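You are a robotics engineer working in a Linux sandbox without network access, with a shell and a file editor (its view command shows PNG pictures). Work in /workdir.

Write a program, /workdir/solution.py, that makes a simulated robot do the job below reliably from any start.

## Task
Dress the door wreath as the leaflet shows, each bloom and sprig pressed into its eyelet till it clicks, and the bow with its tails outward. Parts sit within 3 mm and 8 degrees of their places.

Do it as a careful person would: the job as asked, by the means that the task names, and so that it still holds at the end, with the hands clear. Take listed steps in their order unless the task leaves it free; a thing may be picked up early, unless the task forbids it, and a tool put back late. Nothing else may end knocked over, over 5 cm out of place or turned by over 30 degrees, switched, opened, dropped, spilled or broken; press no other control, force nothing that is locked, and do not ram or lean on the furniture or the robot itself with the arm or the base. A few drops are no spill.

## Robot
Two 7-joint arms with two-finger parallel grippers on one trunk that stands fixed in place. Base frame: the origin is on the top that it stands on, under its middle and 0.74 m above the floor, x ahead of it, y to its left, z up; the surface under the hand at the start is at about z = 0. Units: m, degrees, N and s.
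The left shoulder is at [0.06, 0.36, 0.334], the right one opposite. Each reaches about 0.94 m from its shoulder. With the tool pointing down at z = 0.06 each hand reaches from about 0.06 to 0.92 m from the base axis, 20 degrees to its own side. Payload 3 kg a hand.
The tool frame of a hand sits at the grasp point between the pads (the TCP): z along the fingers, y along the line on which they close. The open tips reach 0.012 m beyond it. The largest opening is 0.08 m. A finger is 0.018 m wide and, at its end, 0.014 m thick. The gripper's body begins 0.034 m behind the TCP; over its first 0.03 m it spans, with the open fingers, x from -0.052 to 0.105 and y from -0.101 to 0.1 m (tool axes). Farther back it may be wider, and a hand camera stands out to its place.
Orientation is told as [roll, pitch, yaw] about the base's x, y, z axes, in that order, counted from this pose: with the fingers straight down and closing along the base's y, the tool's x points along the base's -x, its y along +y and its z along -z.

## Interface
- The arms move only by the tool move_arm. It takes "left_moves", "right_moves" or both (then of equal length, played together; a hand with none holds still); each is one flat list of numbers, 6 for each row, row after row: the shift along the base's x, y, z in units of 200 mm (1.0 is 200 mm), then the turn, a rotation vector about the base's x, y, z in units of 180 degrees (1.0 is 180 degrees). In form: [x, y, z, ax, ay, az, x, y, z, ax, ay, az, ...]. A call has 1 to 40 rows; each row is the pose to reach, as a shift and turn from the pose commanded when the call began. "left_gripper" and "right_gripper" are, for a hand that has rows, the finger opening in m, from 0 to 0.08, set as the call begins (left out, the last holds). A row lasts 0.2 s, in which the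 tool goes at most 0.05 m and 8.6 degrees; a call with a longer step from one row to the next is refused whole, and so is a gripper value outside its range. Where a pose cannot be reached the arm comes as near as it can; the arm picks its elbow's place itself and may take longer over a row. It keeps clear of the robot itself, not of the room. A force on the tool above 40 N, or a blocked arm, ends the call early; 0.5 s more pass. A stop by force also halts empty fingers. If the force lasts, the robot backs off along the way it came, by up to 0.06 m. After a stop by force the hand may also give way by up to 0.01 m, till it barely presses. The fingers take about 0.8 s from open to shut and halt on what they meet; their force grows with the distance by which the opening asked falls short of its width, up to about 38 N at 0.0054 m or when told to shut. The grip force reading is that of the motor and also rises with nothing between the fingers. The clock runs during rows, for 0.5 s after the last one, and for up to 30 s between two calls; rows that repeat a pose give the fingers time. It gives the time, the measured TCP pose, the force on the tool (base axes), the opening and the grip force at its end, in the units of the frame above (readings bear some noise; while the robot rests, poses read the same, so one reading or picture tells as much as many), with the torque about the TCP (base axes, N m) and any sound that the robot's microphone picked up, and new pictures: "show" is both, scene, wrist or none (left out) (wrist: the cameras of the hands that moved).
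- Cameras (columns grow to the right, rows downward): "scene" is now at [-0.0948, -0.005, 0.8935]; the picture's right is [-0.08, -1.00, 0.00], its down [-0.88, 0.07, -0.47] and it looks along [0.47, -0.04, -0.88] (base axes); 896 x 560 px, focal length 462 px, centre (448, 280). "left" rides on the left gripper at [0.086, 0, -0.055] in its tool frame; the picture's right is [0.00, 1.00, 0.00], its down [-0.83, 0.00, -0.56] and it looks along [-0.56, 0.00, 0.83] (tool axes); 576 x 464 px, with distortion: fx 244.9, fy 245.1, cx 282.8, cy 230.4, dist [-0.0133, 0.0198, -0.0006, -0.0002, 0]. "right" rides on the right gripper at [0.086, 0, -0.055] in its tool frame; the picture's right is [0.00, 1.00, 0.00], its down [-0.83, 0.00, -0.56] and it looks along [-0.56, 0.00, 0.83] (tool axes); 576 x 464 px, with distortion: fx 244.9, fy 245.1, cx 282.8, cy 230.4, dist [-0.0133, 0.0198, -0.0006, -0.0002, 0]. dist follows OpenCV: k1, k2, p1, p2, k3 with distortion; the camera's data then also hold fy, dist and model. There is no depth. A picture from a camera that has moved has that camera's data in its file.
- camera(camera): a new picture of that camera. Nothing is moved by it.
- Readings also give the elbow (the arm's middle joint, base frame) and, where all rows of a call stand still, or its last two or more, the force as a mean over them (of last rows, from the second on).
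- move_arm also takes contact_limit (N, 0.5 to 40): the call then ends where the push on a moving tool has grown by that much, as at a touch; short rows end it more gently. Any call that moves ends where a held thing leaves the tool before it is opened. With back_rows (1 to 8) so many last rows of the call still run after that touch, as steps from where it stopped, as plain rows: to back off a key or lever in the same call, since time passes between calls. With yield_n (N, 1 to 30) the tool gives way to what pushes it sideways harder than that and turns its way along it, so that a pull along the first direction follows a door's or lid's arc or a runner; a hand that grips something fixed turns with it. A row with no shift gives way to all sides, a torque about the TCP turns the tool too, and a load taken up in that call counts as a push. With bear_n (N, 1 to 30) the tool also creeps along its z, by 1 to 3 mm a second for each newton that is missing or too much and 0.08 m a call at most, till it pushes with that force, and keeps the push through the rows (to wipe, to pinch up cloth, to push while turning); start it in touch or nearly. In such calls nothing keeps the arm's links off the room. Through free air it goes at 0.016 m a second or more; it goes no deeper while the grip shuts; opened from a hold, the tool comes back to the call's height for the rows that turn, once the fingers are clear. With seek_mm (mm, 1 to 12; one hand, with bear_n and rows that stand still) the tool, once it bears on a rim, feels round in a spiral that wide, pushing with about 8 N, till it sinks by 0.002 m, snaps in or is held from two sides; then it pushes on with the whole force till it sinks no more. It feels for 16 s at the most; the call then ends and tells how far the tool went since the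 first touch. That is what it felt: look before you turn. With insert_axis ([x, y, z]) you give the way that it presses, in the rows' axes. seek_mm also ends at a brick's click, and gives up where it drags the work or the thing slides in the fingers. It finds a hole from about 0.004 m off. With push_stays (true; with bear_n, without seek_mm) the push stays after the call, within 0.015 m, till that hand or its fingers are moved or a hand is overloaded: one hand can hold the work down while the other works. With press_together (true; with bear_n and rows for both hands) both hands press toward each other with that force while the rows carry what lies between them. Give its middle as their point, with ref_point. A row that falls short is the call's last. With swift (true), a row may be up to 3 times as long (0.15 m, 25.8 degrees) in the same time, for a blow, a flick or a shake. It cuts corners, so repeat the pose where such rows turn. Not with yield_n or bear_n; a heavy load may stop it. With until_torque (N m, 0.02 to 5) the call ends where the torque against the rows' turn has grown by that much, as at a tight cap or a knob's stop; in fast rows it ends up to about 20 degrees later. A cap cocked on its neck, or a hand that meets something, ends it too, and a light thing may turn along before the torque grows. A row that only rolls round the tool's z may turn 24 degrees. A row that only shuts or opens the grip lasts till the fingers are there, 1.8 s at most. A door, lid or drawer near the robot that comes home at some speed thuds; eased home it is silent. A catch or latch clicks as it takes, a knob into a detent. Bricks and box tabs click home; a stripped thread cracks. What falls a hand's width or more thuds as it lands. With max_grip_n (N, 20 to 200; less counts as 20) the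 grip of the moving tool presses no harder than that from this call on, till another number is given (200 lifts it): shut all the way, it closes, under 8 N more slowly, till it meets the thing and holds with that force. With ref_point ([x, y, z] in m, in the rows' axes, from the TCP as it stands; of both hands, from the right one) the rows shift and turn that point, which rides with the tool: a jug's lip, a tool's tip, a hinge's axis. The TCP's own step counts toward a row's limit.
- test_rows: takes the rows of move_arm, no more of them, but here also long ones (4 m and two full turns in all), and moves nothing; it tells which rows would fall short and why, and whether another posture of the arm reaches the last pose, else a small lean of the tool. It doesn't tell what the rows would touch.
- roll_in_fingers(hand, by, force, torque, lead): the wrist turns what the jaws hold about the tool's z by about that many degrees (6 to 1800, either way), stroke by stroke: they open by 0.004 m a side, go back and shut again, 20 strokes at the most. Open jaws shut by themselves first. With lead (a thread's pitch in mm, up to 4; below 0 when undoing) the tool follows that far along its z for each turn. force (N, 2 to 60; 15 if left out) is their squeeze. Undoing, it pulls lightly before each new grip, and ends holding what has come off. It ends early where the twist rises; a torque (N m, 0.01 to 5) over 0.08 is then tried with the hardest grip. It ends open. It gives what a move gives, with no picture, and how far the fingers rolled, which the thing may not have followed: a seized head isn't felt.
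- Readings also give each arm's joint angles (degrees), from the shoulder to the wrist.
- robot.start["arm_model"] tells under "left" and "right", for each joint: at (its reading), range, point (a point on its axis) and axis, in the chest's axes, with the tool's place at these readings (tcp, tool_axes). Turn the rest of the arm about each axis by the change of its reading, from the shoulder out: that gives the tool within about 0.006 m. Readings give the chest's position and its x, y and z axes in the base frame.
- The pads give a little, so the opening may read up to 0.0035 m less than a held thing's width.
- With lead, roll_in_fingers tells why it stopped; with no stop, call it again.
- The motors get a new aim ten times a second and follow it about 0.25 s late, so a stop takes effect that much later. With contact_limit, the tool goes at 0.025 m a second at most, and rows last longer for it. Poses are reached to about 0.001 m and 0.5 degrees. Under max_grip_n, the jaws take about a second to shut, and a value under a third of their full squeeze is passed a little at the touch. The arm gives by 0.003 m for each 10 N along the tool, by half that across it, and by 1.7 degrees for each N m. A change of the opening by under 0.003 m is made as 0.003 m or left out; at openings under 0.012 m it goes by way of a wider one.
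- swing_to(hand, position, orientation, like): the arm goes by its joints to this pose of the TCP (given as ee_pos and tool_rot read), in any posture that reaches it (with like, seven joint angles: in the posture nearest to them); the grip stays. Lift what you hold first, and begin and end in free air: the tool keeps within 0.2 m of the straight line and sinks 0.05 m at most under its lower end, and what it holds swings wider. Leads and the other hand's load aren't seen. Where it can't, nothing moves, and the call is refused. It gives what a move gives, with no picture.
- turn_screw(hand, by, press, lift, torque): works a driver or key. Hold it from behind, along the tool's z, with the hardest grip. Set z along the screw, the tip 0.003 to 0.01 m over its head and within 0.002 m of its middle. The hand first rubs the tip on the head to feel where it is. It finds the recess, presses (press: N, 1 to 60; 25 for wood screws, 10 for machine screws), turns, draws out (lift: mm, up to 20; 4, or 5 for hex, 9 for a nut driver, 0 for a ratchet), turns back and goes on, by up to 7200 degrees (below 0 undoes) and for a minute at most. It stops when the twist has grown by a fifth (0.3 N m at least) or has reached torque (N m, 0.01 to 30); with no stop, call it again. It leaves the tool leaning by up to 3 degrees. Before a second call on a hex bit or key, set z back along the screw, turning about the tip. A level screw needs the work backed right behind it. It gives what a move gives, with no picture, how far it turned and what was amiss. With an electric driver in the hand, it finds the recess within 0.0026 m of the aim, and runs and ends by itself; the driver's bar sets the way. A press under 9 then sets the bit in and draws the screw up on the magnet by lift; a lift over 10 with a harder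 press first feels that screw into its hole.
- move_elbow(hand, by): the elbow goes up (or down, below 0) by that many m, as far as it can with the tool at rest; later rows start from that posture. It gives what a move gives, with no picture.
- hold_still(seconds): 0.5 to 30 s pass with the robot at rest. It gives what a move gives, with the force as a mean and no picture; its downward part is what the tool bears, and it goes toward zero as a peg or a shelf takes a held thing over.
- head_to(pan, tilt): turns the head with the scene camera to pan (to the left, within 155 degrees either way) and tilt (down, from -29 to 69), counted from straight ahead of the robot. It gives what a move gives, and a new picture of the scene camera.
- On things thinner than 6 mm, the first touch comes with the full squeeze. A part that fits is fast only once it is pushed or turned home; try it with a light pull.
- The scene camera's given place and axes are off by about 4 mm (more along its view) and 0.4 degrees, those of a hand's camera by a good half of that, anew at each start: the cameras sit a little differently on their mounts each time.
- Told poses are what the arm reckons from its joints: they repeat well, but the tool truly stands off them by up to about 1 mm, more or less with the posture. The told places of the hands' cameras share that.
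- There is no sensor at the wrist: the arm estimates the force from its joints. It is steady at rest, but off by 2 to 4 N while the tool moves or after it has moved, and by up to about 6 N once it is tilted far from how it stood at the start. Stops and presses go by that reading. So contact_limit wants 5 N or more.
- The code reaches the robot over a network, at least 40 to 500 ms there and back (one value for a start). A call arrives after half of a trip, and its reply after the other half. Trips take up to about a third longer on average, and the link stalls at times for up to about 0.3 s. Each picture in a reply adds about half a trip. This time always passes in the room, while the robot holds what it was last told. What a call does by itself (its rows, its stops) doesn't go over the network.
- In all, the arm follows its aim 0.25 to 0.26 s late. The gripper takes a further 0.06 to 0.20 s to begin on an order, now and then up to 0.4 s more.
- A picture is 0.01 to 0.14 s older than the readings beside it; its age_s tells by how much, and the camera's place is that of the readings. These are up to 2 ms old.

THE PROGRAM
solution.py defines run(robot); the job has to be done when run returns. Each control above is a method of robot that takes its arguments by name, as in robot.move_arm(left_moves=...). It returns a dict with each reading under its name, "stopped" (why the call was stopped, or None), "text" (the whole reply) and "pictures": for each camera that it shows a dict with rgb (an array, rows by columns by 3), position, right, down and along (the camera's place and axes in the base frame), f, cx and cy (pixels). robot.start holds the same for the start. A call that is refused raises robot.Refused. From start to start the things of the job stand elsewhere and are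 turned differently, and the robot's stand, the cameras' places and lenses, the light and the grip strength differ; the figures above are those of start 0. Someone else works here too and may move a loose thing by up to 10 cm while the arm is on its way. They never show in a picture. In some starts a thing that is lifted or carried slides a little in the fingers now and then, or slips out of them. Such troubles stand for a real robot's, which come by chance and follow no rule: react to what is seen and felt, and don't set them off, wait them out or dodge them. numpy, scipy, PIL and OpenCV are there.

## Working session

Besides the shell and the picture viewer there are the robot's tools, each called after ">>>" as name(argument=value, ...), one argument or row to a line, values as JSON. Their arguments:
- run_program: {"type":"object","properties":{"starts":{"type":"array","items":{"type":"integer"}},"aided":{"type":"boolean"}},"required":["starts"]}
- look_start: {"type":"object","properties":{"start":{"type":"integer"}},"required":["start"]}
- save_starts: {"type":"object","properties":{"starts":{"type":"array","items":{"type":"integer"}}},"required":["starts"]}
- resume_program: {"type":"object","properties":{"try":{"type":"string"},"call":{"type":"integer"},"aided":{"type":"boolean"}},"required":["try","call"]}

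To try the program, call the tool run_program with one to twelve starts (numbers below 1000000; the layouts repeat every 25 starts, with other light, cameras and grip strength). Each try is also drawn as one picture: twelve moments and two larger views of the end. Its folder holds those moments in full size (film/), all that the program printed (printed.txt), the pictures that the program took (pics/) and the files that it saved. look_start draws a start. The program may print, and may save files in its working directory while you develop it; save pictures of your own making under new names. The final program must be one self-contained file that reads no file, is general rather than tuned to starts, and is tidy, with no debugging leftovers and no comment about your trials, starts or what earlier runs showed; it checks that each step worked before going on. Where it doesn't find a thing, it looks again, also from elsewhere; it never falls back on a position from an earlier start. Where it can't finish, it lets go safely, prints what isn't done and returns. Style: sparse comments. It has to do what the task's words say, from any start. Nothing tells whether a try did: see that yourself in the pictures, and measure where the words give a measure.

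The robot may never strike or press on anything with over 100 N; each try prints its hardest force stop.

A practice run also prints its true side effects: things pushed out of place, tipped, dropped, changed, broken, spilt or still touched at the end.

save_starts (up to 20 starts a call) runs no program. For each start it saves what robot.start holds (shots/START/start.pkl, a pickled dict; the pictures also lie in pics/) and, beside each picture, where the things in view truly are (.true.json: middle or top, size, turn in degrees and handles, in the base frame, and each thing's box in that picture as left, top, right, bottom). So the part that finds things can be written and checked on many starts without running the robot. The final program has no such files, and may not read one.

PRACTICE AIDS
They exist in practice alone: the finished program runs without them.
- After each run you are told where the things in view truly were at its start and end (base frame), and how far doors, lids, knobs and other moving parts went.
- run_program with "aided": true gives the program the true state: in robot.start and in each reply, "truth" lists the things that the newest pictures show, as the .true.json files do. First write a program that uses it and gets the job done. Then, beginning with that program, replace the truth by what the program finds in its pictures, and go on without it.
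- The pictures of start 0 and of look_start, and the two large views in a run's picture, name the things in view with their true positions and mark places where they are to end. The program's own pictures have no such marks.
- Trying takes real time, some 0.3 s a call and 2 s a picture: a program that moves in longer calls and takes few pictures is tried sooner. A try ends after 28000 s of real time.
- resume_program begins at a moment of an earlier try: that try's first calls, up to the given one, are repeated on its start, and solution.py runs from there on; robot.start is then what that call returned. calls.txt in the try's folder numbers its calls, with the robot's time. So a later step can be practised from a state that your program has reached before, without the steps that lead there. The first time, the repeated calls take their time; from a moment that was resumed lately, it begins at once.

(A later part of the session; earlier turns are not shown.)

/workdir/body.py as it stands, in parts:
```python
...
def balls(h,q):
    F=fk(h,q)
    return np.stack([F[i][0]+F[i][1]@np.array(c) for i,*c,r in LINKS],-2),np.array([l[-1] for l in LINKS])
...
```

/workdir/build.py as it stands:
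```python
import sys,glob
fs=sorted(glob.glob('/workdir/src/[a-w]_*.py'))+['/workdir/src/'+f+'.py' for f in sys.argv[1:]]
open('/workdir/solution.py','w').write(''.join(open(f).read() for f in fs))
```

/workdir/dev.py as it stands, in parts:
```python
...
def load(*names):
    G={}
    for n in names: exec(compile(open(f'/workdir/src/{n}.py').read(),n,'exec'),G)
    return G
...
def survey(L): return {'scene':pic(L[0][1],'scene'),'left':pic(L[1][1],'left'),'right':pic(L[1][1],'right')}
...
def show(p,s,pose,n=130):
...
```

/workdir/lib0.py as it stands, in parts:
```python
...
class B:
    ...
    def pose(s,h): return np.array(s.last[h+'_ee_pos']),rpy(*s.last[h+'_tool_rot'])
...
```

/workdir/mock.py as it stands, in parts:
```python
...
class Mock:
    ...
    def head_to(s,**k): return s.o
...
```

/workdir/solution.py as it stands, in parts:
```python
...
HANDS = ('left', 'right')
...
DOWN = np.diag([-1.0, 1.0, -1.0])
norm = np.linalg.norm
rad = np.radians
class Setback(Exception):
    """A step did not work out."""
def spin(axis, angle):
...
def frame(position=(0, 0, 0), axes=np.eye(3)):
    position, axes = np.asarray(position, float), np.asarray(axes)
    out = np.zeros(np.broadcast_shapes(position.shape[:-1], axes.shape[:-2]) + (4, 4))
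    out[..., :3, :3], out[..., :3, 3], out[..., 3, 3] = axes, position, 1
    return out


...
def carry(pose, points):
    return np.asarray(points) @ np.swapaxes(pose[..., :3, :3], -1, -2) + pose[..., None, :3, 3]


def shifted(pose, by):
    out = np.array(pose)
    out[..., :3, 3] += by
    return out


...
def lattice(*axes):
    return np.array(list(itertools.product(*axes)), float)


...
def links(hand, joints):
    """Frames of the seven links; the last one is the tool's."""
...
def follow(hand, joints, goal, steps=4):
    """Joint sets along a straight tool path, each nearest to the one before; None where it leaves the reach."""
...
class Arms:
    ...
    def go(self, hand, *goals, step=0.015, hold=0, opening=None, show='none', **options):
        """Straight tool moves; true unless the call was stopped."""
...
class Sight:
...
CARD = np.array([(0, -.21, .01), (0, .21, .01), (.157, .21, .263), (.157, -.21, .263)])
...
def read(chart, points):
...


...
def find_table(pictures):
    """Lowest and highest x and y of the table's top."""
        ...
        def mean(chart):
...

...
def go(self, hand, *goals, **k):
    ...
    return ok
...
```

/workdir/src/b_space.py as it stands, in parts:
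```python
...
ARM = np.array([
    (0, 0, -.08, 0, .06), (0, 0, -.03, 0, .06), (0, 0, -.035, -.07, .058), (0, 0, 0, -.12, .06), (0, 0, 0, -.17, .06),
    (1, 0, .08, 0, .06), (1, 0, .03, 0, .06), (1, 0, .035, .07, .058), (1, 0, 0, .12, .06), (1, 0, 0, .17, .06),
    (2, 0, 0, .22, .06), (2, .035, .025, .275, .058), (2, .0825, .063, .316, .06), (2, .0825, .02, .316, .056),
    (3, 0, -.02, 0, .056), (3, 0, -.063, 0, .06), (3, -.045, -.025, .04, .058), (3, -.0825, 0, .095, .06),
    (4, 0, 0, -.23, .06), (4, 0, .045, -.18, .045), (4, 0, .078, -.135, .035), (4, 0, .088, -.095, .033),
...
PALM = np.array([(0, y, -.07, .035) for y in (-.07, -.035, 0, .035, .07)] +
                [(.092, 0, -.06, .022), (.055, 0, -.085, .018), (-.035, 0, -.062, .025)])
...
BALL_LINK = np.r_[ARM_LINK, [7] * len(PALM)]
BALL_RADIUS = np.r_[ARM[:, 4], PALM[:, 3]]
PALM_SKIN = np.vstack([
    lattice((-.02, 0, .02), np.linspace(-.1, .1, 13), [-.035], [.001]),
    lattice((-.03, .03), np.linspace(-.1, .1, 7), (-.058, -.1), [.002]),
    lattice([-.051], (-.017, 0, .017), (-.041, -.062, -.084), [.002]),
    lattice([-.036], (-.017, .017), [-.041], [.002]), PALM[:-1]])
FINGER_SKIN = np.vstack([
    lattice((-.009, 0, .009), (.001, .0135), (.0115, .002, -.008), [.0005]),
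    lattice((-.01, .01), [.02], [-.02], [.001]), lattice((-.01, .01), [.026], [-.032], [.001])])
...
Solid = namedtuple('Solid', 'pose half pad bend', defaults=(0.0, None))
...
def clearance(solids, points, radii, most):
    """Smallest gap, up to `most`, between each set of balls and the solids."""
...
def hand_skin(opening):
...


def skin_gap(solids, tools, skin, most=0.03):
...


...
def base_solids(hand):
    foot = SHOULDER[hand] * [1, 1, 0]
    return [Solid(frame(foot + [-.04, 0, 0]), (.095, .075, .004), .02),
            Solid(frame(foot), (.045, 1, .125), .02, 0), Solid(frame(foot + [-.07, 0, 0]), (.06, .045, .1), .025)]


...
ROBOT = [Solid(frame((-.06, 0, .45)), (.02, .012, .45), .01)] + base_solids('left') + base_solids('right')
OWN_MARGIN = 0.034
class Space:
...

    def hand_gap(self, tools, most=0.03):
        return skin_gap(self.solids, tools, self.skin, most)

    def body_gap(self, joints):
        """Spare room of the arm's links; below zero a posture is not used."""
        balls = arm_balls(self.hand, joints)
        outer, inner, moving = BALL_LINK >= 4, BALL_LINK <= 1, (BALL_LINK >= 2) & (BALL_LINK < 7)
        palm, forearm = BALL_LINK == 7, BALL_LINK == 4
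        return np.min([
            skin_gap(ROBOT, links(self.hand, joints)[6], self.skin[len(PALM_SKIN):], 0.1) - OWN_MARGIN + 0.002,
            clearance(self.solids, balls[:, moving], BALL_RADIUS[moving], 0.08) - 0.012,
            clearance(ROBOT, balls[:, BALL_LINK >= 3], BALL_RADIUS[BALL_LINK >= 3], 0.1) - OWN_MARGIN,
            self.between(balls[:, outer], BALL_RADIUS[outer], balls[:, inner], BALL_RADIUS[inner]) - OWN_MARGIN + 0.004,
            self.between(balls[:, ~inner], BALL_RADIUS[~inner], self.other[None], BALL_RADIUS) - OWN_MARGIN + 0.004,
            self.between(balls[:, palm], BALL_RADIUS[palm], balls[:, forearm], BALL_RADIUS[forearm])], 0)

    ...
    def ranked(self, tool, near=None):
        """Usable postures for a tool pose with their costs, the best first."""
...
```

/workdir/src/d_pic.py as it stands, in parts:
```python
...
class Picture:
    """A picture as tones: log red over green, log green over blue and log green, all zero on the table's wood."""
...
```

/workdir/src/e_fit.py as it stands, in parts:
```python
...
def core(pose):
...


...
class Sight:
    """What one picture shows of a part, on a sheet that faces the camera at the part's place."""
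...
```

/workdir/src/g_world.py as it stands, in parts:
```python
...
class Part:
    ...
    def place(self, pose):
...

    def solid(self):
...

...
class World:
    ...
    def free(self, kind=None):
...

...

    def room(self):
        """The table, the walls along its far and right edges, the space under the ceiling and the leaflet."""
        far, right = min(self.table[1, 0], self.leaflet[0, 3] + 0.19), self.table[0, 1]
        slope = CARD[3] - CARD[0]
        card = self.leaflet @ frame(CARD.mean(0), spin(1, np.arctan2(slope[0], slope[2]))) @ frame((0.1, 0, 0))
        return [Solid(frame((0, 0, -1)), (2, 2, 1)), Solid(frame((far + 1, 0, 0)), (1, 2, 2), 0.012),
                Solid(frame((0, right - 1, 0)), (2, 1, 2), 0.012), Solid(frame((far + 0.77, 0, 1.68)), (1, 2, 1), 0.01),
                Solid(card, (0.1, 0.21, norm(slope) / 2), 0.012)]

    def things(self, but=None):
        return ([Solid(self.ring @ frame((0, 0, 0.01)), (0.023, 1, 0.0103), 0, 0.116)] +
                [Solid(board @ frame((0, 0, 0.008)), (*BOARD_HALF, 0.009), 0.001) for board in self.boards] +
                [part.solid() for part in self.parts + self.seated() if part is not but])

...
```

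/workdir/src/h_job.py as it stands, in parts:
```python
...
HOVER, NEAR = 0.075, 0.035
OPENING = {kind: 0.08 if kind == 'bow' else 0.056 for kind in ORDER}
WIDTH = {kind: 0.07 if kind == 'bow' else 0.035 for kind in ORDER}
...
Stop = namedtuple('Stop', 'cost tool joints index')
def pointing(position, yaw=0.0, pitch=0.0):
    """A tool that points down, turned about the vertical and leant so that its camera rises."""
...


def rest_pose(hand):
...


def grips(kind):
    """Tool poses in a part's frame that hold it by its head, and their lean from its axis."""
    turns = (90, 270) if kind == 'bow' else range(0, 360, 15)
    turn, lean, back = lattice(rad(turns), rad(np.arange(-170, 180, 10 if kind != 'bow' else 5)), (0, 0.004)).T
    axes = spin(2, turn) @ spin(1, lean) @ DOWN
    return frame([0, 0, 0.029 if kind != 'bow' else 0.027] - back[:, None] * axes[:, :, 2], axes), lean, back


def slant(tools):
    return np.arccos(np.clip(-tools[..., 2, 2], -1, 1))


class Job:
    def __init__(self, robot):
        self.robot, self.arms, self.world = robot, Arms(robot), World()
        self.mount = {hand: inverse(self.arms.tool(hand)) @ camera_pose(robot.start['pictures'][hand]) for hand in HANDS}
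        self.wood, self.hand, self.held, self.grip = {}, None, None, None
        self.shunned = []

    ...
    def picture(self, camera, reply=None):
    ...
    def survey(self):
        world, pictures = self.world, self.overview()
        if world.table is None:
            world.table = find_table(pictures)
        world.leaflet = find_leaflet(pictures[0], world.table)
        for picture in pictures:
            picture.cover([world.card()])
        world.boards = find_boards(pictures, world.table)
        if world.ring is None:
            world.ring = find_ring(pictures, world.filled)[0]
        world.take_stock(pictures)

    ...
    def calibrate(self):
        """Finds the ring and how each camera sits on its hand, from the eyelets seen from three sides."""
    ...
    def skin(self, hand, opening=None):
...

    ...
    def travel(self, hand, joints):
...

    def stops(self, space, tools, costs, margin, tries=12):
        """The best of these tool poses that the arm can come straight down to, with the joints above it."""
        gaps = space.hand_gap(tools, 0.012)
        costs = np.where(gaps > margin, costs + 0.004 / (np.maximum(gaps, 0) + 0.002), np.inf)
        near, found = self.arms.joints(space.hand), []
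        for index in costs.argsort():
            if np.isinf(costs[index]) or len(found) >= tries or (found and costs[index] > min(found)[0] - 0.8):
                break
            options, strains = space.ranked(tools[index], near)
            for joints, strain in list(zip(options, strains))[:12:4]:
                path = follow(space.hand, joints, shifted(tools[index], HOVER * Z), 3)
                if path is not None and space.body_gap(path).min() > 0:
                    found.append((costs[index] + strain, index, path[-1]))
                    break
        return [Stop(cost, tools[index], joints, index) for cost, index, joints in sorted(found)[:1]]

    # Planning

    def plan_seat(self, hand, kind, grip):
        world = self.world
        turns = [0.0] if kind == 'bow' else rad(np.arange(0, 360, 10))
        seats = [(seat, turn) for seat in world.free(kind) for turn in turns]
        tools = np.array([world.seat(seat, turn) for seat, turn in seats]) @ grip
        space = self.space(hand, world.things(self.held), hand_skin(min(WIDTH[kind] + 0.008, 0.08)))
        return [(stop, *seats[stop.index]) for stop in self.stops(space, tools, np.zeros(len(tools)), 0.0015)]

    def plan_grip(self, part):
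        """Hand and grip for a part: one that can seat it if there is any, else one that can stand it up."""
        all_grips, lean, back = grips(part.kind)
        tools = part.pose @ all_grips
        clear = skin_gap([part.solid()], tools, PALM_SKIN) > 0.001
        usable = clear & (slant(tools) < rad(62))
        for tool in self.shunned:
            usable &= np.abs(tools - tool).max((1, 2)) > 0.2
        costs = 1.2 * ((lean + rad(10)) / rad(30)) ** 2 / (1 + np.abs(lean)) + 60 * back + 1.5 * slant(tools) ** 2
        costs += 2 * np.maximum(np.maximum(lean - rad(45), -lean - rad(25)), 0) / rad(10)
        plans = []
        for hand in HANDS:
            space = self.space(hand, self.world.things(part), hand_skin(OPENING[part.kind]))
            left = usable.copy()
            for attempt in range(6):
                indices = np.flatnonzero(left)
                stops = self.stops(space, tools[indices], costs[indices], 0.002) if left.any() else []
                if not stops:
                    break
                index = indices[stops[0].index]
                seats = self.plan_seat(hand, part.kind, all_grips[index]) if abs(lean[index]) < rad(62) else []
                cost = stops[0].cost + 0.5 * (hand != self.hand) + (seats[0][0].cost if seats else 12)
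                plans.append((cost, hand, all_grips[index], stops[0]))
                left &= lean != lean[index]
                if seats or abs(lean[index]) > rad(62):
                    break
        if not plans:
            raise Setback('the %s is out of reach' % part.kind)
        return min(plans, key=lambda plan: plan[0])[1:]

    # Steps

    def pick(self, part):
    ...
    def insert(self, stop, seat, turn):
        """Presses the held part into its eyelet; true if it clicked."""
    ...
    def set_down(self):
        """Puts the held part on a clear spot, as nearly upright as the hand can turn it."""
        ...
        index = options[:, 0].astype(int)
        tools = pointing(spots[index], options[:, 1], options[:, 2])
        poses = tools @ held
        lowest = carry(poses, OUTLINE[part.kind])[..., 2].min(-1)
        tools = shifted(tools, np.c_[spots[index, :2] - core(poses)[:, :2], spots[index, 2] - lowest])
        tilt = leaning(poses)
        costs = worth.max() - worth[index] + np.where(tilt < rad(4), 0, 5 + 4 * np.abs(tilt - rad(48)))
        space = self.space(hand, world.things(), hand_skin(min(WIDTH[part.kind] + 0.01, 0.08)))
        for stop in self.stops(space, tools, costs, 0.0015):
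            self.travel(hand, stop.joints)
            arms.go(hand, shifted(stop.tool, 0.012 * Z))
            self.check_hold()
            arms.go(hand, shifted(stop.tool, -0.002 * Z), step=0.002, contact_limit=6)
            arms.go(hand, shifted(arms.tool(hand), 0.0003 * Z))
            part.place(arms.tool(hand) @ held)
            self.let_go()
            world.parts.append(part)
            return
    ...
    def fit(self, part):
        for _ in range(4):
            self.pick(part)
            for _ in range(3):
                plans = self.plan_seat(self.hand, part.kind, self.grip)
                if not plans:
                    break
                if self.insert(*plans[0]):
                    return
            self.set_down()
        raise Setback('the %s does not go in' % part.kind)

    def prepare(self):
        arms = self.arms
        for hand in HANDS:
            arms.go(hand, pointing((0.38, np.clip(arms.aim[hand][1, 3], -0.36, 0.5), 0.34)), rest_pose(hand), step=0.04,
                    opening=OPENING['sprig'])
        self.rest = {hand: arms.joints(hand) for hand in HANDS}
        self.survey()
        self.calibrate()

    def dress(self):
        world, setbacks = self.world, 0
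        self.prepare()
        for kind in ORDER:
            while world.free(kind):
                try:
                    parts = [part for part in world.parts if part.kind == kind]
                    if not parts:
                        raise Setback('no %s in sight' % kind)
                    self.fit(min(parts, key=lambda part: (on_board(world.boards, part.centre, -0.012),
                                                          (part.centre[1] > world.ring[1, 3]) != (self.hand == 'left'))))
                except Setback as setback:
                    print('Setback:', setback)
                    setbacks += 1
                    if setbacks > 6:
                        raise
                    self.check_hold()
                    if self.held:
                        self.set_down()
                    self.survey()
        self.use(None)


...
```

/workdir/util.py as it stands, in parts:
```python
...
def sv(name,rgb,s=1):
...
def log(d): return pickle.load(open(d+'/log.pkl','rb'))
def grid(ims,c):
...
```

```bash
cd /workdir && python - <<'EOF'
s=open('src/b_space.py').read()
s=s.replace('''    return [Solid(frame(foot + [-.04, 0, 0]), (.095, .075, .004), .02),
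            Solid(frame(foot), (.045, 1, .125), .02, 0), Solid(frame(foot + [-.07, 0, 0]), (.06, .045, .1), .025)]''',
'''    return [Solid(frame(foot + [-.06, 0, 0]), (.07, .074, .001), .02),
            Solid(frame(foot), (.045, 1, .125), .02, 0), Solid(frame(foot + [-.07, 0, 0]), (.06, .04, .1), .025)]''')
s=s.replace('''BALL_RADIUS = np.r_[ARM[:, 4], PALM[:, 3]]
''','''BALL_RADIUS = np.r_[ARM[:, 4], PALM[:, 3]]
PALM_SPARE = np.array([.047, .038, .034, .038, .047, .033, .034, .039])
''')
s=s.replace('''    def hand_gap(self, tools, most=0.03):
        return skin_gap(self.solids, tools, self.skin, most)
''','''    def hand_gap(self, tools, most=0.03):
        return skin_gap(self.solids, tools, self.skin, most)

    def base_gap(self, tools):
        """Spare room of the hand beyond what the robot keeps from its own body."""
        return np.minimum(clearance(ROBOT, carry(tools, PALM[:, :3]), PALM[:, 3] + PALM_SPARE, 0.05),
                          skin_gap(ROBOT, tools, self.skin[len(PALM_SKIN):][:52], 0.08) - 0.03)
''')
s=s.replace('''            skin_gap(ROBOT, links(self.hand, joints)[6], self.skin[len(PALM_SKIN):], 0.1) - OWN_MARGIN + 0.002,
''','''            self.base_gap(links(self.hand, joints)[6]),
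''')
s=s.replace("[:52]","[:2 * len(FINGER_SKIN)]")
s=s.replace("clearance(ROBOT, balls[:, BALL_LINK >= 3], BALL_RADIUS[BALL_LINK >= 3], 0.1) - OWN_MARGIN,","clearance(ROBOT, balls[:, lower], BALL_RADIUS[lower], 0.1) - OWN_MARGIN,")
s=s.replace("palm, forearm = BALL_LINK == 7, BALL_LINK == 4","palm, forearm, lower = BALL_LINK == 7, BALL_LINK == 4, moving & (BALL_LINK >= 3)")
open('src/b_space.py','w').write(s)
s=open('src/h_job.py').read()
a=s.index('def grips('); b=s.index('def slant(')
s=s[:a]+'''def grips(kind):
    """Tool poses in a part's frame that pinch its head's widest round, their lean from its axis and their flaws."""
    waist = {'bow': 0.023, 'sprig': 0.022, 'pompom': 0.023}.get(kind, 0.029)
    turns = (90, 270) if kind == 'bow' else range(0, 360, 15)
    turn, lean, across, deep = lattice(rad(turns), rad(np.arange(-175, 180, 5)), (-.006, 0, .006), (0, .003, .0065, .0095)).T
    axes = spin(2, turn) @ spin(1, lean) @ DOWN
    flaws = 200 * np.abs(across) + 150 * np.abs(deep - max(0.0285 - waist, 0.002)) + 1.0 * (deep > 0.008)
    return frame(waist * Z - across[:, None] * axes[:, :, 0] - deep[:, None] * axes[:, :, 2], axes), lean, flaws


'''+s[b:]
a=s.index('    def stops('); b=s.index('    # Planning')
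s=s[:a]+'''    def best_stop(self, space, tools, costs):
        """The best of these tool poses that the arm can come straight down to, with the joints above it."""
        near, best, failed = self.arms.joints(space.hand), None, []
        for index in costs.argsort():
            if np.isinf(costs[index]) or len(failed) > 250 or (best and costs[index] > best.cost - 1.0):
                break
            if failed and np.abs(tools[failed] - tools[index]).max((1, 2)).min() < 0.05:
                continue
            failed.append(index)
            options, strains = space.ranked(tools[index], near)
            for joints, strain in list(zip(options, strains))[:12:4]:
                path = follow(space.hand, joints, shifted(tools[index], HOVER * Z), 3)
                if path is not None and space.body_gap(path).min() > 0:
                    if not best or costs[index] + strain < best.cost:
                        best = Stop(costs[index] + strain, tools[index], path[-1], index)
                    break
        return best

'''+s[b:]
a=s.index('    def plan_seat('); b=s.index('    # Steps')
s=s[:a]+'''    def plan_seat(self, hand, kind, grip):
        world = self.world
        turns = [0.0] if kind == 'bow' else rad(np.arange(0, 360, 10))
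        seats = [(seat, turn) for seat in world.free(kind) for turn in turns]
        tools = np.array([world.seat(seat, turn) for seat, turn in seats]) @ grip
        space = self.space(hand, world.things(self.held), hand_skin(min(WIDTH[kind] + 0.008, 0.08)))
        stop = self.best_stop(space, tools, space.tightness(tools, 0.0015))
        return stop and (stop, *seats[stop.index])

    def plan_grip(self, part):
        """Hand and grip for a part: one that can seat it if there is any, else one that can stand it up."""
        holds, lean, costs = grips(part.kind)
        tools = part.pose @ holds
        usable = slant(tools) < rad(62)
        usable[usable] = skin_gap([part.solid()], tools[usable], PALM_SKIN[:67]) > 0.001
        for tool in self.shunned:
            usable &= np.abs(tools - tool).max((1, 2)) > 0.15
        holds, lean, tools = holds[usable], lean[usable], tools[usable]
        beyond = np.maximum(np.maximum(lean - rad(45), -lean - rad(28)), 0)
        costs = costs[usable] + 2 * np.abs(lean + rad(10)) + 2 * slant(tools) ** 2 + 12 * beyond
        spaces = [self.space(hand, self.world.things(part), hand_skin(OPENING[part.kind])) for hand in HANDS]
        costs += spaces[0].tightness(tools, 0.002)
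        plans = []
        for space in spaces:
            left = costs.copy()
            for _ in range(6):
                stop = self.best_stop(space, tools, left)
                if not stop:
                    break
                seat = self.plan_seat(space.hand, part.kind, holds[stop.index])
                cost = stop.cost + 0.5 * (space.hand != self.hand) + (seat[0].cost if seat else 12)
                plans.append((cost, space.hand, holds[stop.index], stop))
                if seat or beyond[stop.index] > rad(15):
                    break
                left[np.abs(lean - lean[stop.index]) < rad(7)] = np.inf
        if not plans:
            raise Setback('the %s is out of reach' % part.kind)
        return min(plans, key=lambda plan: plan[0])[1:]

'''+s[b:]
s=s.replace('''        for stop in self.stops(space, tools, costs, 0.0015):
''','''        stop = self.best_stop(space, tools, costs + space.tightness(tools, 0.0015))
        if stop:
''')
s=s.replace('''                plans = self.plan_seat(self.hand, part.kind, self.grip)
                if not plans:
                    break
                if self.insert(*plans[0]):''','''                plan = self.plan_seat(self.hand, part.kind, self.grip)
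                if not plan:
                    break
                if self.insert(*plan):''')
a=s.index('    def prepare('); b=s.index('    def dress(')
s=s[:a]+'''    def prepare(self):
        arms = self.arms
        self.world.table = find_table([self.picture('scene', self.robot.head_to(pan=0, tilt=65))])
        for hand in HANDS:
            arms.go(hand, pointing((0.38, np.clip(arms.aim[hand][1, 3], -0.36, 0.5), 0.34)), step=0.04, opening=OPENING['sprig'])
            space = self.space(hand)
            self.rest[hand] = space.ranked(rest_pose(hand))[0][0]
            arms.travel(space, self.rest[hand])
        self.survey()
        self.calibrate()

'''+s[b:]
s=s.replace("self.shunned = []","self.rest, self.shunned = {}, []")
s=s.replace('''        if world.table is None:
            world.table = find_table(pictures)
''','''        world.table = find_table(pictures)
''')
open('src/h_job.py','w').write(s)
s=open('src/b_space.py').read()
s=s.replace('''    def body_gap(self''','''    def tightness(self, tools, margin):
        """Cost of the hand's nearness to things; infinite where it comes within the margin."""
        base = self.base_gap(tools)
        gap = np.zeros(len(tools))
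        if (base > 0).any():
            gap[base > 0] = self.hand_gap(tools[base > 0], 0.012)
        return np.where(gap > margin, 0.006 / (np.maximum(gap, 0) + 0.002) + 0.004 / (np.abs(base) + 0.003), np.inf)

    def body_gap(self''')
open('src/b_space.py','w').write(s)
s=open('src/g_world.py').read()
a=s.index('    def room('); b=s.index('    def things(')
s=s[:a]+'''    def room(self):
        """The table, the walls along its far and right edges, the shelf above it and the leaflet."""
        far, right = self.table[1, 0], self.table[0, 1]
        leaflet = Solid(frame((far, 0, 0)), (0.24, 2, 0.28))
        if self.leaflet is not None:
            far, slope = min(far, self.leaflet[0, 3] + 0.19), CARD[3] - CARD[0]
            face = self.leaflet @ frame(CARD.mean(0), spin(1, np.arctan2(slope[0], slope[2])))
            leaflet = Solid(face @ frame((0.1, 0, 0)), (0.1, 0.21, norm(slope) / 2), 0.012)
        return [Solid(frame((0, 0, -1)), (2, 2, 1)), Solid(frame((far + 1, 0, 0)), (1, 2, 2), 0.012), leaflet,
                Solid(frame((0, right - 1, 0)), (2, 1, 2), 0.012), Solid(frame((far + 0.77, 0, 1.68)), (1, 2, 1), 0.01)]

'''+s[b:]
open('src/g_world.py','w').write(s)
EOF
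python - <<'EOF'
from dev import *
print(len(PALM_SKIN),len(FINGER_SKIN))
EOF
cat > m.py <<'EOF'
import runpy,sys,time,os,pickle,glob
from mock import Mock
from util import log
os.chdir('/tmp')
for n in map(int,sys.argv[1:]):
  G=runpy.run_path('/workdir/solution.py'); t=time.time()
  L=log(glob.glob(f'/workdir/runs/01[67]_start{n}')[0]); T={tuple(t['centre']):t for _,o in L for t in o['truth']}.values()
  m=Mock(G,n); J=G['Job'](G['Spy'](m)); np=G['np']
  o=dict(L[1][1]); o['pictures']={**o['pictures'],**L[0][1]['pictures']}; m.o=o; J.arms.reply=o
  J.rest={h:J.arms.joints(h) for h in G['HANDS']}; J.arms.aim={h:J.arms.tool(h) for h in G['HANDS']}
  J.survey()
  fits=[f for f in pickle.load(open('/workdir/fits.pkl','rb')) if f[0].endswith('start%d'%n)]
  W=J.world
  for kind in G['ORDER']:
    for part in sorted([p for p in W.parts if p.kind==kind],key=lambda p:not G['on_board'](W.boards,p.centre,-.012)):
      f=[f for f in fits if np.linalg.norm(G['core'](f[3])-part.centre)<.03 and (f[1]['tilt']>10 or kind=='bow')]
      ob=G['on_board'](W.boards,part.centre,-.012)
      if ob and kind!='bow': W.parts.remove(part); W.filled.add(W.free(kind)[0]); continue
      tr=min(T,key=lambda t:np.linalg.norm(t['centre']-part.centre)); c=np.array(tr['centre']) if np.linalg.norm(tr['centre']-part.centre)<.03 else part.centre
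      part.pose=f[0][3] if f else G['stance'](c*[1,1,0]+[0,0,.025+.006*ob],0,0,np.pi/2*(kind=='bow'))
      if f and kind=='pompom': part.pose=G['stance'](c*[1,1,0]+[0,0,.018],np.radians(49),np.arctan2(f[0][3][1,2],f[0][3][0,2]))
      if not ob: part.pose[2,3]-=G['carry'](part.pose,G['OUTLINE'][kind])[:,2].min()
      part.place(part.pose); t0=time.time()
      s='%d %s %s r%.3f tilt %.0f: '%(n,kind,np.round(part.centre[:2],3),np.hypot(part.centre[0]-.06,abs(part.centre[1])-.36),np.degrees(G['leaning'](part.pose)))
      try:
        hand,grip,stop=J.plan_grip(part); s+='%s lean %.0f slant %.0f cost %.1f %.1fs'%(hand,G['lean_of'](grip),np.degrees(G['slant'](stop.tool)),stop.cost,time.time()-t0)
        J.travel(hand,stop.joints); J.held,J.grip=part,grip; W.parts.remove(part)
        pl=J.plan_seat(hand,kind,grip)
        if pl: J.travel(hand,pl[0].joints); W.filled.add(pl[1]); s+=' seat %.1f'%pl[0].cost
        else:
            m.o[hand+'_grip_width']=.035; J.arms.reply=m.o; J.set_down(); W.parts.remove(part); W.filled.add(W.free(kind)[0]); s+=' down %s tilt %.0f'%(np.round(part.centre[:2],2),np.degrees(G['leaning'](part.pose)))
        J.held=None
      except G['Setback'] as x:
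        s+=' !!! %s'%x; J.held=None; W.filled.add(W.free(kind)[0])
        if part in W.parts: W.parts.remove(part)
      print(s,'%.1fs'%(time.time()-t0),flush=True)
EOF
python build.py x_dev && (python m.py 0 3 4 9 14 18 19 23 > /tmp/o1 & python m.py 1 5 6 11 15 20 21 22 > /tmp/o2; wait; cat /tmp/o1 /tmp/o2 | grep -v "bow.*tilt 0: ")
```

```text
85 22
0 sprig [0.346 0.466] r0.305 tilt 151: right lean -120 slant 31 cost 25.8 0.4s down [ 0.46 -0.3 ] tilt 85 1.8s
0 sprig [ 0.263 -0.42 ] r0.212 tilt 152: right lean -110 slant 45 cost 27.1 0.4s down [ 0.43 -0.48] tilt 80 0.8s
0 red rose [0.161 0.269] r0.136 tilt 0: right lean -25 slant 25 cost 4.1 0.4s seat 1.8 1.2s
0 pompom [ 0.176 -0.225] r0.178 tilt 0: left lean -10 slant 10 cost 1.4 0.7s seat 1.6 1.4s
0 pink rose [ 0.186 -0.301] r0.139 tilt 0: left lean -25 slant 25 cost 3.4 0.6s seat 1.8 0.7s
3 pompom [0.105 0.223] r0.144 tilt 0: right lean -25 slant 25 cost 2.7 0.5s seat 2.1 0.7s
3 pink rose [ 0.207 -0.429] r0.162 tilt 0: right lean -15 slant 15 cost 2.9 0.5s seat 1.8 1.7s
4 pompom [0.199 0.304] r0.150 tilt 49:  !!! the pompom is out of reach 0.4s
4 pompom [ 0.193 -0.202] r0.207 tilt 0: left lean -10 slant 10 cost 1.3 0.7s seat 1.7 0.7s
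4 pink rose [ 0.184 -0.278] r0.149 tilt 0: left lean -20 slant 20 cost 2.6 0.5s seat 1.5 0.7s
9 sprig [0.348 0.416] r0.294 tilt 49: left lean -25 slant 24 cost 4.0 0.6s seat 2.0 0.6s
9 pompom [0.18  0.331] r0.123 tilt 0:  !!! the pompom is out of reach 0.3s
9 pompom [ 0.183 -0.23 ] r0.179 tilt 0: left lean -10 slant 10 cost 1.6 0.5s seat 1.6 0.5s
14 sprig [0.334 0.326] r0.276 tilt 51: right lean -35 slant 19 cost 7.5 0.5s down [ 0.37 -0.58] tilt 50 1.9s
14 red rose [0.11  0.198] r0.170 tilt 0: right lean -15 slant 15 cost 1.9 0.7s seat 1.6 1.4s
14 pompom [ 0.176 -0.304] r0.129 tilt 0: left lean -30 slant 30 cost 4.5 0.5s seat 2.3 1.3s
18 sprig [ 0.407 -0.375] r0.347 tilt 53:  !!! the sprig is out of reach 0.4s
18 red rose [0.175 0.325] r0.120 tilt 0:  !!! the red rose is out of reach 0.3s
18 pompom [ 0.19  -0.199] r0.207 tilt 0: left lean -10 slant 10 cost 1.3 0.6s seat 1.6 0.7s
18 pink rose [ 0.167 -0.273] r0.138 tilt 0: left lean -25 slant 25 cost 3.4 0.7s seat 1.5 0.9s
19 sprig [0.298 0.465] r0.260 tilt 151: right lean -115 slant 36 cost 25.2 0.4s down [ 0.43 -0.48] tilt 85 1.8s
19 red rose [0.084 0.189] r0.173 tilt 179: right lean -125 slant 54 cost 30.7 0.4s down [ 0.43 -0.48] tilt 95 1.6s
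19 pompom [ 0.172 -0.277] r0.139 tilt 0: left lean -25 slant 25 cost 3.5 0.6s seat 2.4 1.2s
19 pompom [0.157 0.252] r0.145 tilt 0: right lean -20 slant 20 cost 2.7 0.5s seat 2.3 1.2s
23 sprig [0.34  0.326] r0.282 tilt 51: left lean -10 slant 41 cost 3.0 0.6s seat 1.9 1.2s
23 pompom [ 0.171 -0.311] r0.121 tilt 0: left lean -30 slant 30 cost 6.5 0.4s down [0.43 0.44] tilt 0 1.3s
23 pompom [0.117 0.208] r0.162 tilt 0: right lean -15 slant 15 cost 1.9 0.6s seat 2.0 1.3s
1 sprig [ 0.436 -0.556] r0.424 tilt 0: right lean -10 slant 10 cost 4.8 0.5s seat 1.3 0.7s
1 red rose [0.135 0.071] r0.299 tilt 0: right lean -10 slant 10 cost 1.4 0.8s seat 1.4 0.9s
1 pompom [ 0.17 -0.47] r0.156 tilt 0: right lean -15 slant 15 cost 3.0 0.4s seat 2.0 0.8s
1 pompom [0.18 0.16] r0.233 tilt 0: right lean -10 slant 10 cost 1.3 1.1s seat 1.8 1.1s
mock: short
5 sprig [ 0.423 -0.054] r0.475 tilt 63:  !!! the sprig is out of reach 0.4s
5 sprig [ 0.343 -0.64 ] r0.399 tilt 51: right lean -15 slant 36 cost 2.8 0.5s seat 2.2 1.5s
5 pompom [0.061 0.07 ] r0.290 tilt 0: right lean -25 slant 25 cost 2.8 0.5s seat 2.3 0.8s
5 pompom [ 0.128 -0.49 ] r0.147 tilt 0: right lean -15 slant 15 cost 4.0 0.4s seat 2.1 0.8s
5 pink rose [ 0.134 -0.568] r0.221 tilt 0: right lean -10 slant 10 cost 2.1 0.8s seat 1.7 1.3s
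6 bow [0.532 0.157] r0.514 tilt 52: left lean 40 slant 12 cost 5.4 0.1s seat 1.8 0.9s
6 red rose [0.208 0.169] r0.242 tilt 0: right lean -10 slant 10 cost 1.8 0.6s seat 1.4 0.9s
6 pompom [0.089 0.059] r0.302 tilt 0: right lean -20 slant 20 cost 2.5 0.5s seat 2.3 1.1s
6 pompom [ 0.173 -0.456] r0.148 tilt 0: right lean -15 slant 15 cost 3.8 0.4s seat 2.0 1.0s
6 pink rose [ 0.194 -0.523] r0.211 tilt 0: right lean -10 slant 10 cost 2.2 0.7s seat 1.6 1.7s
11 bow [0.489 0.113] r0.495 tilt 91: left lean 65 slant 26 cost 12.2 0.1s down [0.43 0.26] tilt 0 0.7s
11 sprig [0.217 0.217] r0.213 tilt 151: left lean -115 slant 36 cost 24.7 0.3s down [0.43 0.26] tilt 85 0.5s
11 red rose [0.089 0.12 ] r0.242 tilt 0: right lean -10 slant 10 cost 1.7 1.0s seat 2.5 1.7s
11 pompom [ 0.148 -0.498] r0.164 tilt 0: right lean -15 slant 15 cost 3.2 0.4s seat 2.1 1.0s
11 pompom [0.089 0.046] r0.315 tilt 0: right lean 40 slant 40 cost 4.3 0.6s down [ 0.16 -0.73] tilt 0 1.8s
11 pink rose [ 0.139 -0.571] r0.225 tilt 0: right lean -10 slant 10 cost 2.2 0.9s seat 1.7 1.9s
15 pompom [ 0.189 -0.106] r0.285 tilt 0: left lean -10 slant 10 cost 1.3 0.8s seat 1.7 1.1s
15 pompom [0.177 0.425] r0.134 tilt 0: right lean 45 slant 45 cost 8.3 0.5s seat 2.1 1.4s
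15 pink rose [ 0.168 -0.191] r0.201 tilt 0: left lean -10 slant 10 cost 1.3 0.7s seat 1.4 1.1s
20 sprig [0.321 0.564] r0.331 tilt 151: left lean 130 slant 21 cost 25.1 0.5s down [0.34 0.61] tilt 80 1.4s
20 red rose [0.138 0.447] r0.117 tilt 0: left lean 60 slant 60 cost 10.9 0.3s down [0.28 0.67] tilt 0 0.4s
20 pompom [ 0.183 -0.126] r0.264 tilt 0: left lean -10 slant 10 cost 1.4 0.8s seat 1.6 1.6s
21 sprig [0.281 0.155] r0.301 tilt 0: left lean -10 slant 10 cost 3.9 1.2s seat 1.5 1.2s
21 sprig [0.48  0.143] r0.473 tilt 49: left lean -25 slant 24 cost 2.3 0.7s down [0.43 0.29] tilt 0 1.3s
21 pompom [0.109 0.018] r0.345 tilt 0: left lean -25 slant 25 cost 3.4 0.6s seat 2.1 0.6s
21 pompom [ 0.121 -0.479] r0.134 tilt 0: right lean 50 slant 50 cost 7.4 0.4s down [ 0.13 -0.73] tilt 0 1.2s
22 pompom [0.172 0.471] r0.158 tilt 0: left lean -15 slant 15 cost 2.9 0.5s seat 2.1 0.9s
22 pink rose [ 0.174 -0.136] r0.251 tilt 0: left lean -10 slant 10 cost 1.4 1.1s seat 1.5 1.2s
```

>>> run_program(
  starts=[13],
  aided=true,
)

```text
start 13: the program ran to its end; ended at 285 s after 120 calls; force stops 0; side effects: none; picture: runs/020_start13/film.png
truly, at the start (base frame, m): wreath ring middle [0.355, 0.122, 0.01], turned -88.0 degrees; wreath rose middle [0.257, -0.078, 0.027], turned -90.0 degrees; pompom flower middle [0.329, -0.222, 0.025], turned -90.0 degrees; wreath rose middle [0.259, 0.333, 0.027], turned -91.0 degrees; leaf sprig middle [0.405, 0.402, 0.025], turned -91.0 degrees; wreath rose middle [0.329, -0.15, 0.027], turned -90.0 degrees; pompom flower middle [0.261, 0.405, 0.025], turned -91.0 degrees; wreath rose middle [0.407, 0.474, 0.027], turned -91.0 degrees; leaf sprig middle [0.329, -0.078, 0.025], turned -90.0 degrees; pompom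 flower middle [0.331, 0.331, 0.025], turned -91.0 degrees; wreath rose middle [0.167, -0.124, 0.021], turned 100.0 degrees; leaf sprig middle [0.401, -0.15, 0.025], turned -90.0 degrees; wreath rose middle [0.333, 0.403, 0.027], turned -91.0 degrees; pompom flower middle [0.181, -0.223, 0.019], turned 124.0 degrees; wreath rose middle [0.401, -0.078, 0.027], turned -90.0 degrees; wreath bow middle [0.467, 0.4, 0.021], turned -91.0 degrees
truly, at the end (base frame, m): wreath ring middle [0.489, 0.309, 0.075], turned -56.0 degrees; wreath rose middle [0.257, -0.078, 0.027], turned -90.0 degrees; pompom flower middle [0.329, -0.222, 0.025], turned -90.0 degrees; wreath rose middle [0.267, 0.341, 0.027], turned -89.0 degrees; leaf sprig middle [0.408, 0.416, 0.025], turned -85.0 degrees; wreath rose middle [0.329, -0.15, 0.027], turned -90.0 degrees; pompom flower middle [0.265, 0.413, 0.025], turned -88.0 degrees; wreath rose middle [0.407, 0.488, 0.027], turned -89.0 degrees; leaf sprig middle [0.329, -0.078, 0.025], turned -90.0 degrees; wreath rose middle [0.188, 0.414, 0.021], turned -41.0 degrees; pompom flower middle [0.336, 0.344, 0.026], turned -88.0 degrees; wreath rose middle [0.167, -0.124, 0.021], turned 100.0 degrees; leaf sprig middle [0.401, -0.15, 0.025], turned -90.0 degrees; wreath rose middle [0.336, 0.414, 0.027], turned -89.0 degrees; pompom flower middle [0.181, -0.223, 0.019], turned 124.0 degrees; wreath rose middle [0.401, -0.078, 0.027], turned -90.0 degrees
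Setback: the eyelets do not show
Setback: the eyelets do not show
Setback: the bow is not where it was seen
Setback: the bow is not where it was seen
Setback: the bow is not where it was seen
Setback: the bow is not where it was seen
Setback: the bow is not where it was seen
^^^^^^^^^^^^^^^^^^^^^^^^^^^^^^^^^^^^^^^^^^^^^^^^^
                                          (part.centre[1] > world.ring[1, 3]) != (self.hand == 'left'))))
                                          ^^^^^^^^^^^^^^^^^^^^^^^^^^^^^^^^^^^^^^^^^^^^^^^^^^^^^^^^^^^^^^^
  File "solution.py", line 1354, in fit
    self.pick(part)
    ~~~~~~~~~^^^^^^
  File "solution.py", line 1217, in pick
    self.spot(picture, part)
    ~~~~~~~~~^^^^^^^^^^^^^^^
  File "solution.py", line 1090, in spot
    raise Setback('the %s is not where it was seen' % part.kind)
<run_path>.Setback: the bow is not where it was seen
```

```bash
cd /workdir && d=$(ls -d runs/020_*); head -c 7000 $d/dev.txt; echo; tail -n 12 $d/dev.txt
```

```text
#7 t11 survey (2.5s) red[184 414] pin[ 166 -124] spr[166 492] pom[ 180 -220] n=17
#21 t55 calibrate (1.8s) x [-0.8  0.6 -0.6 -5.4  0.8 -0.5  0.2 -0.1  0.9  1.8  6.1  5.7 -3.6 -2.7  6.1] px 0.21 n 89
#25 t65 measure (1.2s) bow tilt 1 at [478 399  30] fits [0.87 0.91] pic 11
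#25 t65 plan_grip (0.1s) left lean -10 slant 10 cost 2.1 q [ -15    7    9  145   -5   35 -183]
#32 t85 measure (1.7s) bow tilt 0 at [478 399  30] fits [0.86 0.91 0.88] pic 12
#34 t88 measure (2.4s) bow tilt 0 at [478 399  30] fits [0.86 0.91 0.88 0.85] pic 13
      go {'contact_limit': 8} ok True off [-0.  -0.1  0.1] F [-0.3  0.   1.2] 
#38 t98 feel (0.1s) tilt 3 tip moved [ 0.8  0.  -0.6] core [-0.6 -0.3 -0.3] turn 3.2 fit 0.81 w 70.0 pic 14
#41 t103 feel (0.1s) tilt 1 tip moved [-2.   0.5  0.3] core [-1.9 -0.1  0.3] turn 1.4 fit 0.81 w 70.0 pic 15
#41 t103 check_ring (0.0s) n 4 seat 0 moved [ 0.1 -0.2]
#42 t105 feel (0.1s) tilt 0 tip moved [-1.  -0.2  0.8] core [-0.9 -0.   0.7] turn 0.5 fit 0.81 w 70.0 pic 16
#42 t105 check_ring (0.0s) n 3 seat 0 moved [-0.3 -0.1]
   #44 ! move_arm ["stopped in row 3 (left hand): the force on the tool changed by as much as was asked; the commanded pose now lies on the row's line, as far along as th"]
      go {'contact_limit': 7} ok False off [ 0.5 -0.5  3.9] F [-1.2  0.   2. ] 
   #45 ! move_arm ['the left tool went since the first touch: [-0.0028, -0.0005, -0.0065]', 'stopped in row 2 (left hand): it sank and bears again, or is held from two sides; the commanded pose is now the measured one']
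      go {'seek_mm': 4} ok False off [-2.8 -0.5 -6.7] F [-1.4  1.1  2.1] 
      go {'contact_limit': 28} ok True off [ 0.1 -0.3  4.7] F [-4.7  3.2 17.8] 
#48 t120 insert (0.4s) False seat 0 bow cost 2.2 ==========
#50 t122 feel (0.1s) tilt 3 tip moved [-2.6  0.2  1.1] core [-1.6  0.   0.9] turn 2.4 fit 0.75 w 70.0 pic 17
#50 t122 check_ring (0.0s) n False seat 0 moved [0. 0.]
  insert: Setback the eyelets do not show
   #54 ! move_arm ["stopped in row 8 (left hand): the force on the tool changed by as much as was asked; the commanded pose now lies on the row's line, as far along as th"]
      go {'contact_limit': 6} ok False off [0.2 0.3 0.8] F [-0.2  0.5  2.4] 
#58 t137 set_down (0.2s) at [310.1 642.2  24.1] tilt 2
#61 t144 survey (2.0s) bow[306 630] red[188 414] pin[ 168 -124] spr[174 488] n=17
#65 t156 measure (1.1s) bow tilt 22 at [309 637  24] fits [0.88 0.85] pic 22
#65 t156 plan_grip (0.1s) left lean -15 slant 7 cost 1.6 q [ -44    0   -5  163  -16   10 -134]
#67 t160 measure (1.6s) bow tilt 21 at [309 637  24] fits [0.88 0.85 0.86] pic 23
#69 t163 measure (1.9s) bow tilt 22 at [309 637  24] fits [0.88 0.86 0.86 0.85] pic 24
      go {'contact_limit': 8} ok True off [-0.2  0.1 -0.1] F [-0.8  1.8  1.1] 
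#73 t172 feel (0.1s) tilt 22 tip moved [-1.  -0.1  1. ] core [-1.  -0.2  1. ] turn 0.3 fit 0.76 w 70.0 pic 25
#76 t178 feel (0.1s) tilt 2 /2 err [-2.6  1.6 -0.4] tip moved [-0.6 -0.  -0.2] core [-1.2 -0.4 -0. ] turn 1.7 fit 0.79 w 70.0 pic 26
#76 t178 check_ring (0.0s) n False seat 0 moved [0. 0.]
  insert: Setback the eyelets do not show
   #80 ! move_arm ["stopped in row 7 (left hand): the force on the tool changed by as much as was asked; the commanded pose now lies on the row's line, as far along as th"]
      go {'contact_limit': 6} ok False off [-0.  -0.1  1.7] F [ 0.  -0.9  3.2] 
#84 t193 set_down (0.2s) at [310.1 643.8  25. ] tilt 3
#88 t200 survey (1.9s) bow[312 620] red[188 414] pin[ 168 -124] spr[174 486] n=17
#95 t218 survey (1.9s) bow[312 620] red[188 414] pin[ 168 -124] spr[174 486] n=17
#102 t237 survey (1.9s) bow[312 620] red[188 414] pin[ 168 -124] spr[176 486] n=17
#109 t255 survey (2.1s) bow[312 620] red[188 414] pin[ 168 -124] spr[176 486] n=17
#116 t273 survey (2.1s) bow[314 620] red[188 414] pin[ 168 -124] spr[176 484] n=17
Traceback (most recent call last):
  File "solution.py", line 1474, in run
    try: _run(r)
         ~~~~^^^
  File "solution.py", line 1399, in run
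    Job(robot).dress()
    ~~~~~~~~~~~~~~~~^^
  File "solution.py", line 1384, in dress
    self.fit(min(parts, key=lambda part: (on_board(world.boards, part.centre, -0.012),
    ~~~~~~~~^^^^^^^^^^^^^^^^^^^^^^^^^^^^^^^^^^^^^^^^^^^^^^^^^^^^^^^^^^^^^^^^^^^^^^^^^^
  File "solution.py", line 1354, in fit
    self.pick(part)
    ~~~~~~~~~^^^^^^
  File "solution.py", line 1217, in pick
    self.spot(picture, part)
    ~~~~~~~~~^^^^^^^^^^^^^^^
  File "solution.py", line 1090, in spot
    raise Setback('the %s is not where it was seen' % part.kind)
<run_path>.Setback: the bow is not where it was seen

END t 285.1 calls 120

                                          ^^^^^^^^^^^^^^^^^^^^^^^^^^^^^^^^^^^^^^^^^^^^^^^^^^^^^^^^^^^^^^^
  File "solution.py", line 1354, in fit
    self.pick(part)
    ~~~~~~~~~^^^^^^
  File "solution.py", line 1217, in pick
    self.spot(picture, part)
    ~~~~~~~~~^^^^^^^^^^^^^^^
  File "solution.py", line 1090, in spot
    raise Setback('the %s is not where it was seen' % part.kind)
<run_path>.Setback: the bow is not where it was seen

END t 285.1 calls 120
```

```bash
cd /workdir && wc -l src/*.py; cat >> dev.py <<'EOF'
def recs(d): return pickle.load(open(d+'/rec.pkl','rb'))
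def repic(r):
    data={**r['data'],'rgb':cv2.imdecode(r['data']['rgb'],1)}
    P=Picture(data,r['pose'],[],r['wood']); P.open=cv2.imdecode(r['open'],0).astype(np.float32); P.rgb=data['rgb']; return P
def R(n,s=None): return glob.glob('/workdir/runs/%03d_start%s'%(n,'*' if s is None else s))[0]
def overlay(r,n=200,note=-1,which=2):
    p=repic(r); nt=r['notes'][note]; s=Sight(p,nt[1],core(nt[which]),.062 if nt[1]=='bow' else .044,(),.00045 if nt[0]=='feel' else .0007)
    return list(show(p,s,nt[which],n))
EOF
python - <<'EOF'
from dev import *
C=recs(R(20)); ims=[]
for i in (14,15,16,17): ims+=overlay(C[i],288)
sv('a',np.vstack([grid(ims,4),np.hstack([repic(C[16]).rgb,repic(C[17]).rgb])]))
EOF
```

```text
  142 src/a_geom.py
  183 src/b_space.py
   84 src/c_arms.py
  108 src/d_pic.py
  146 src/e_fit.py
  189 src/f_find.py
   86 src/g_world.py
  461 src/h_job.py
   78 src/x_dev.py
   47 src/x_exp.py
   34 src/x_log.py
   23 src/x_probe.py
 1581 total
```

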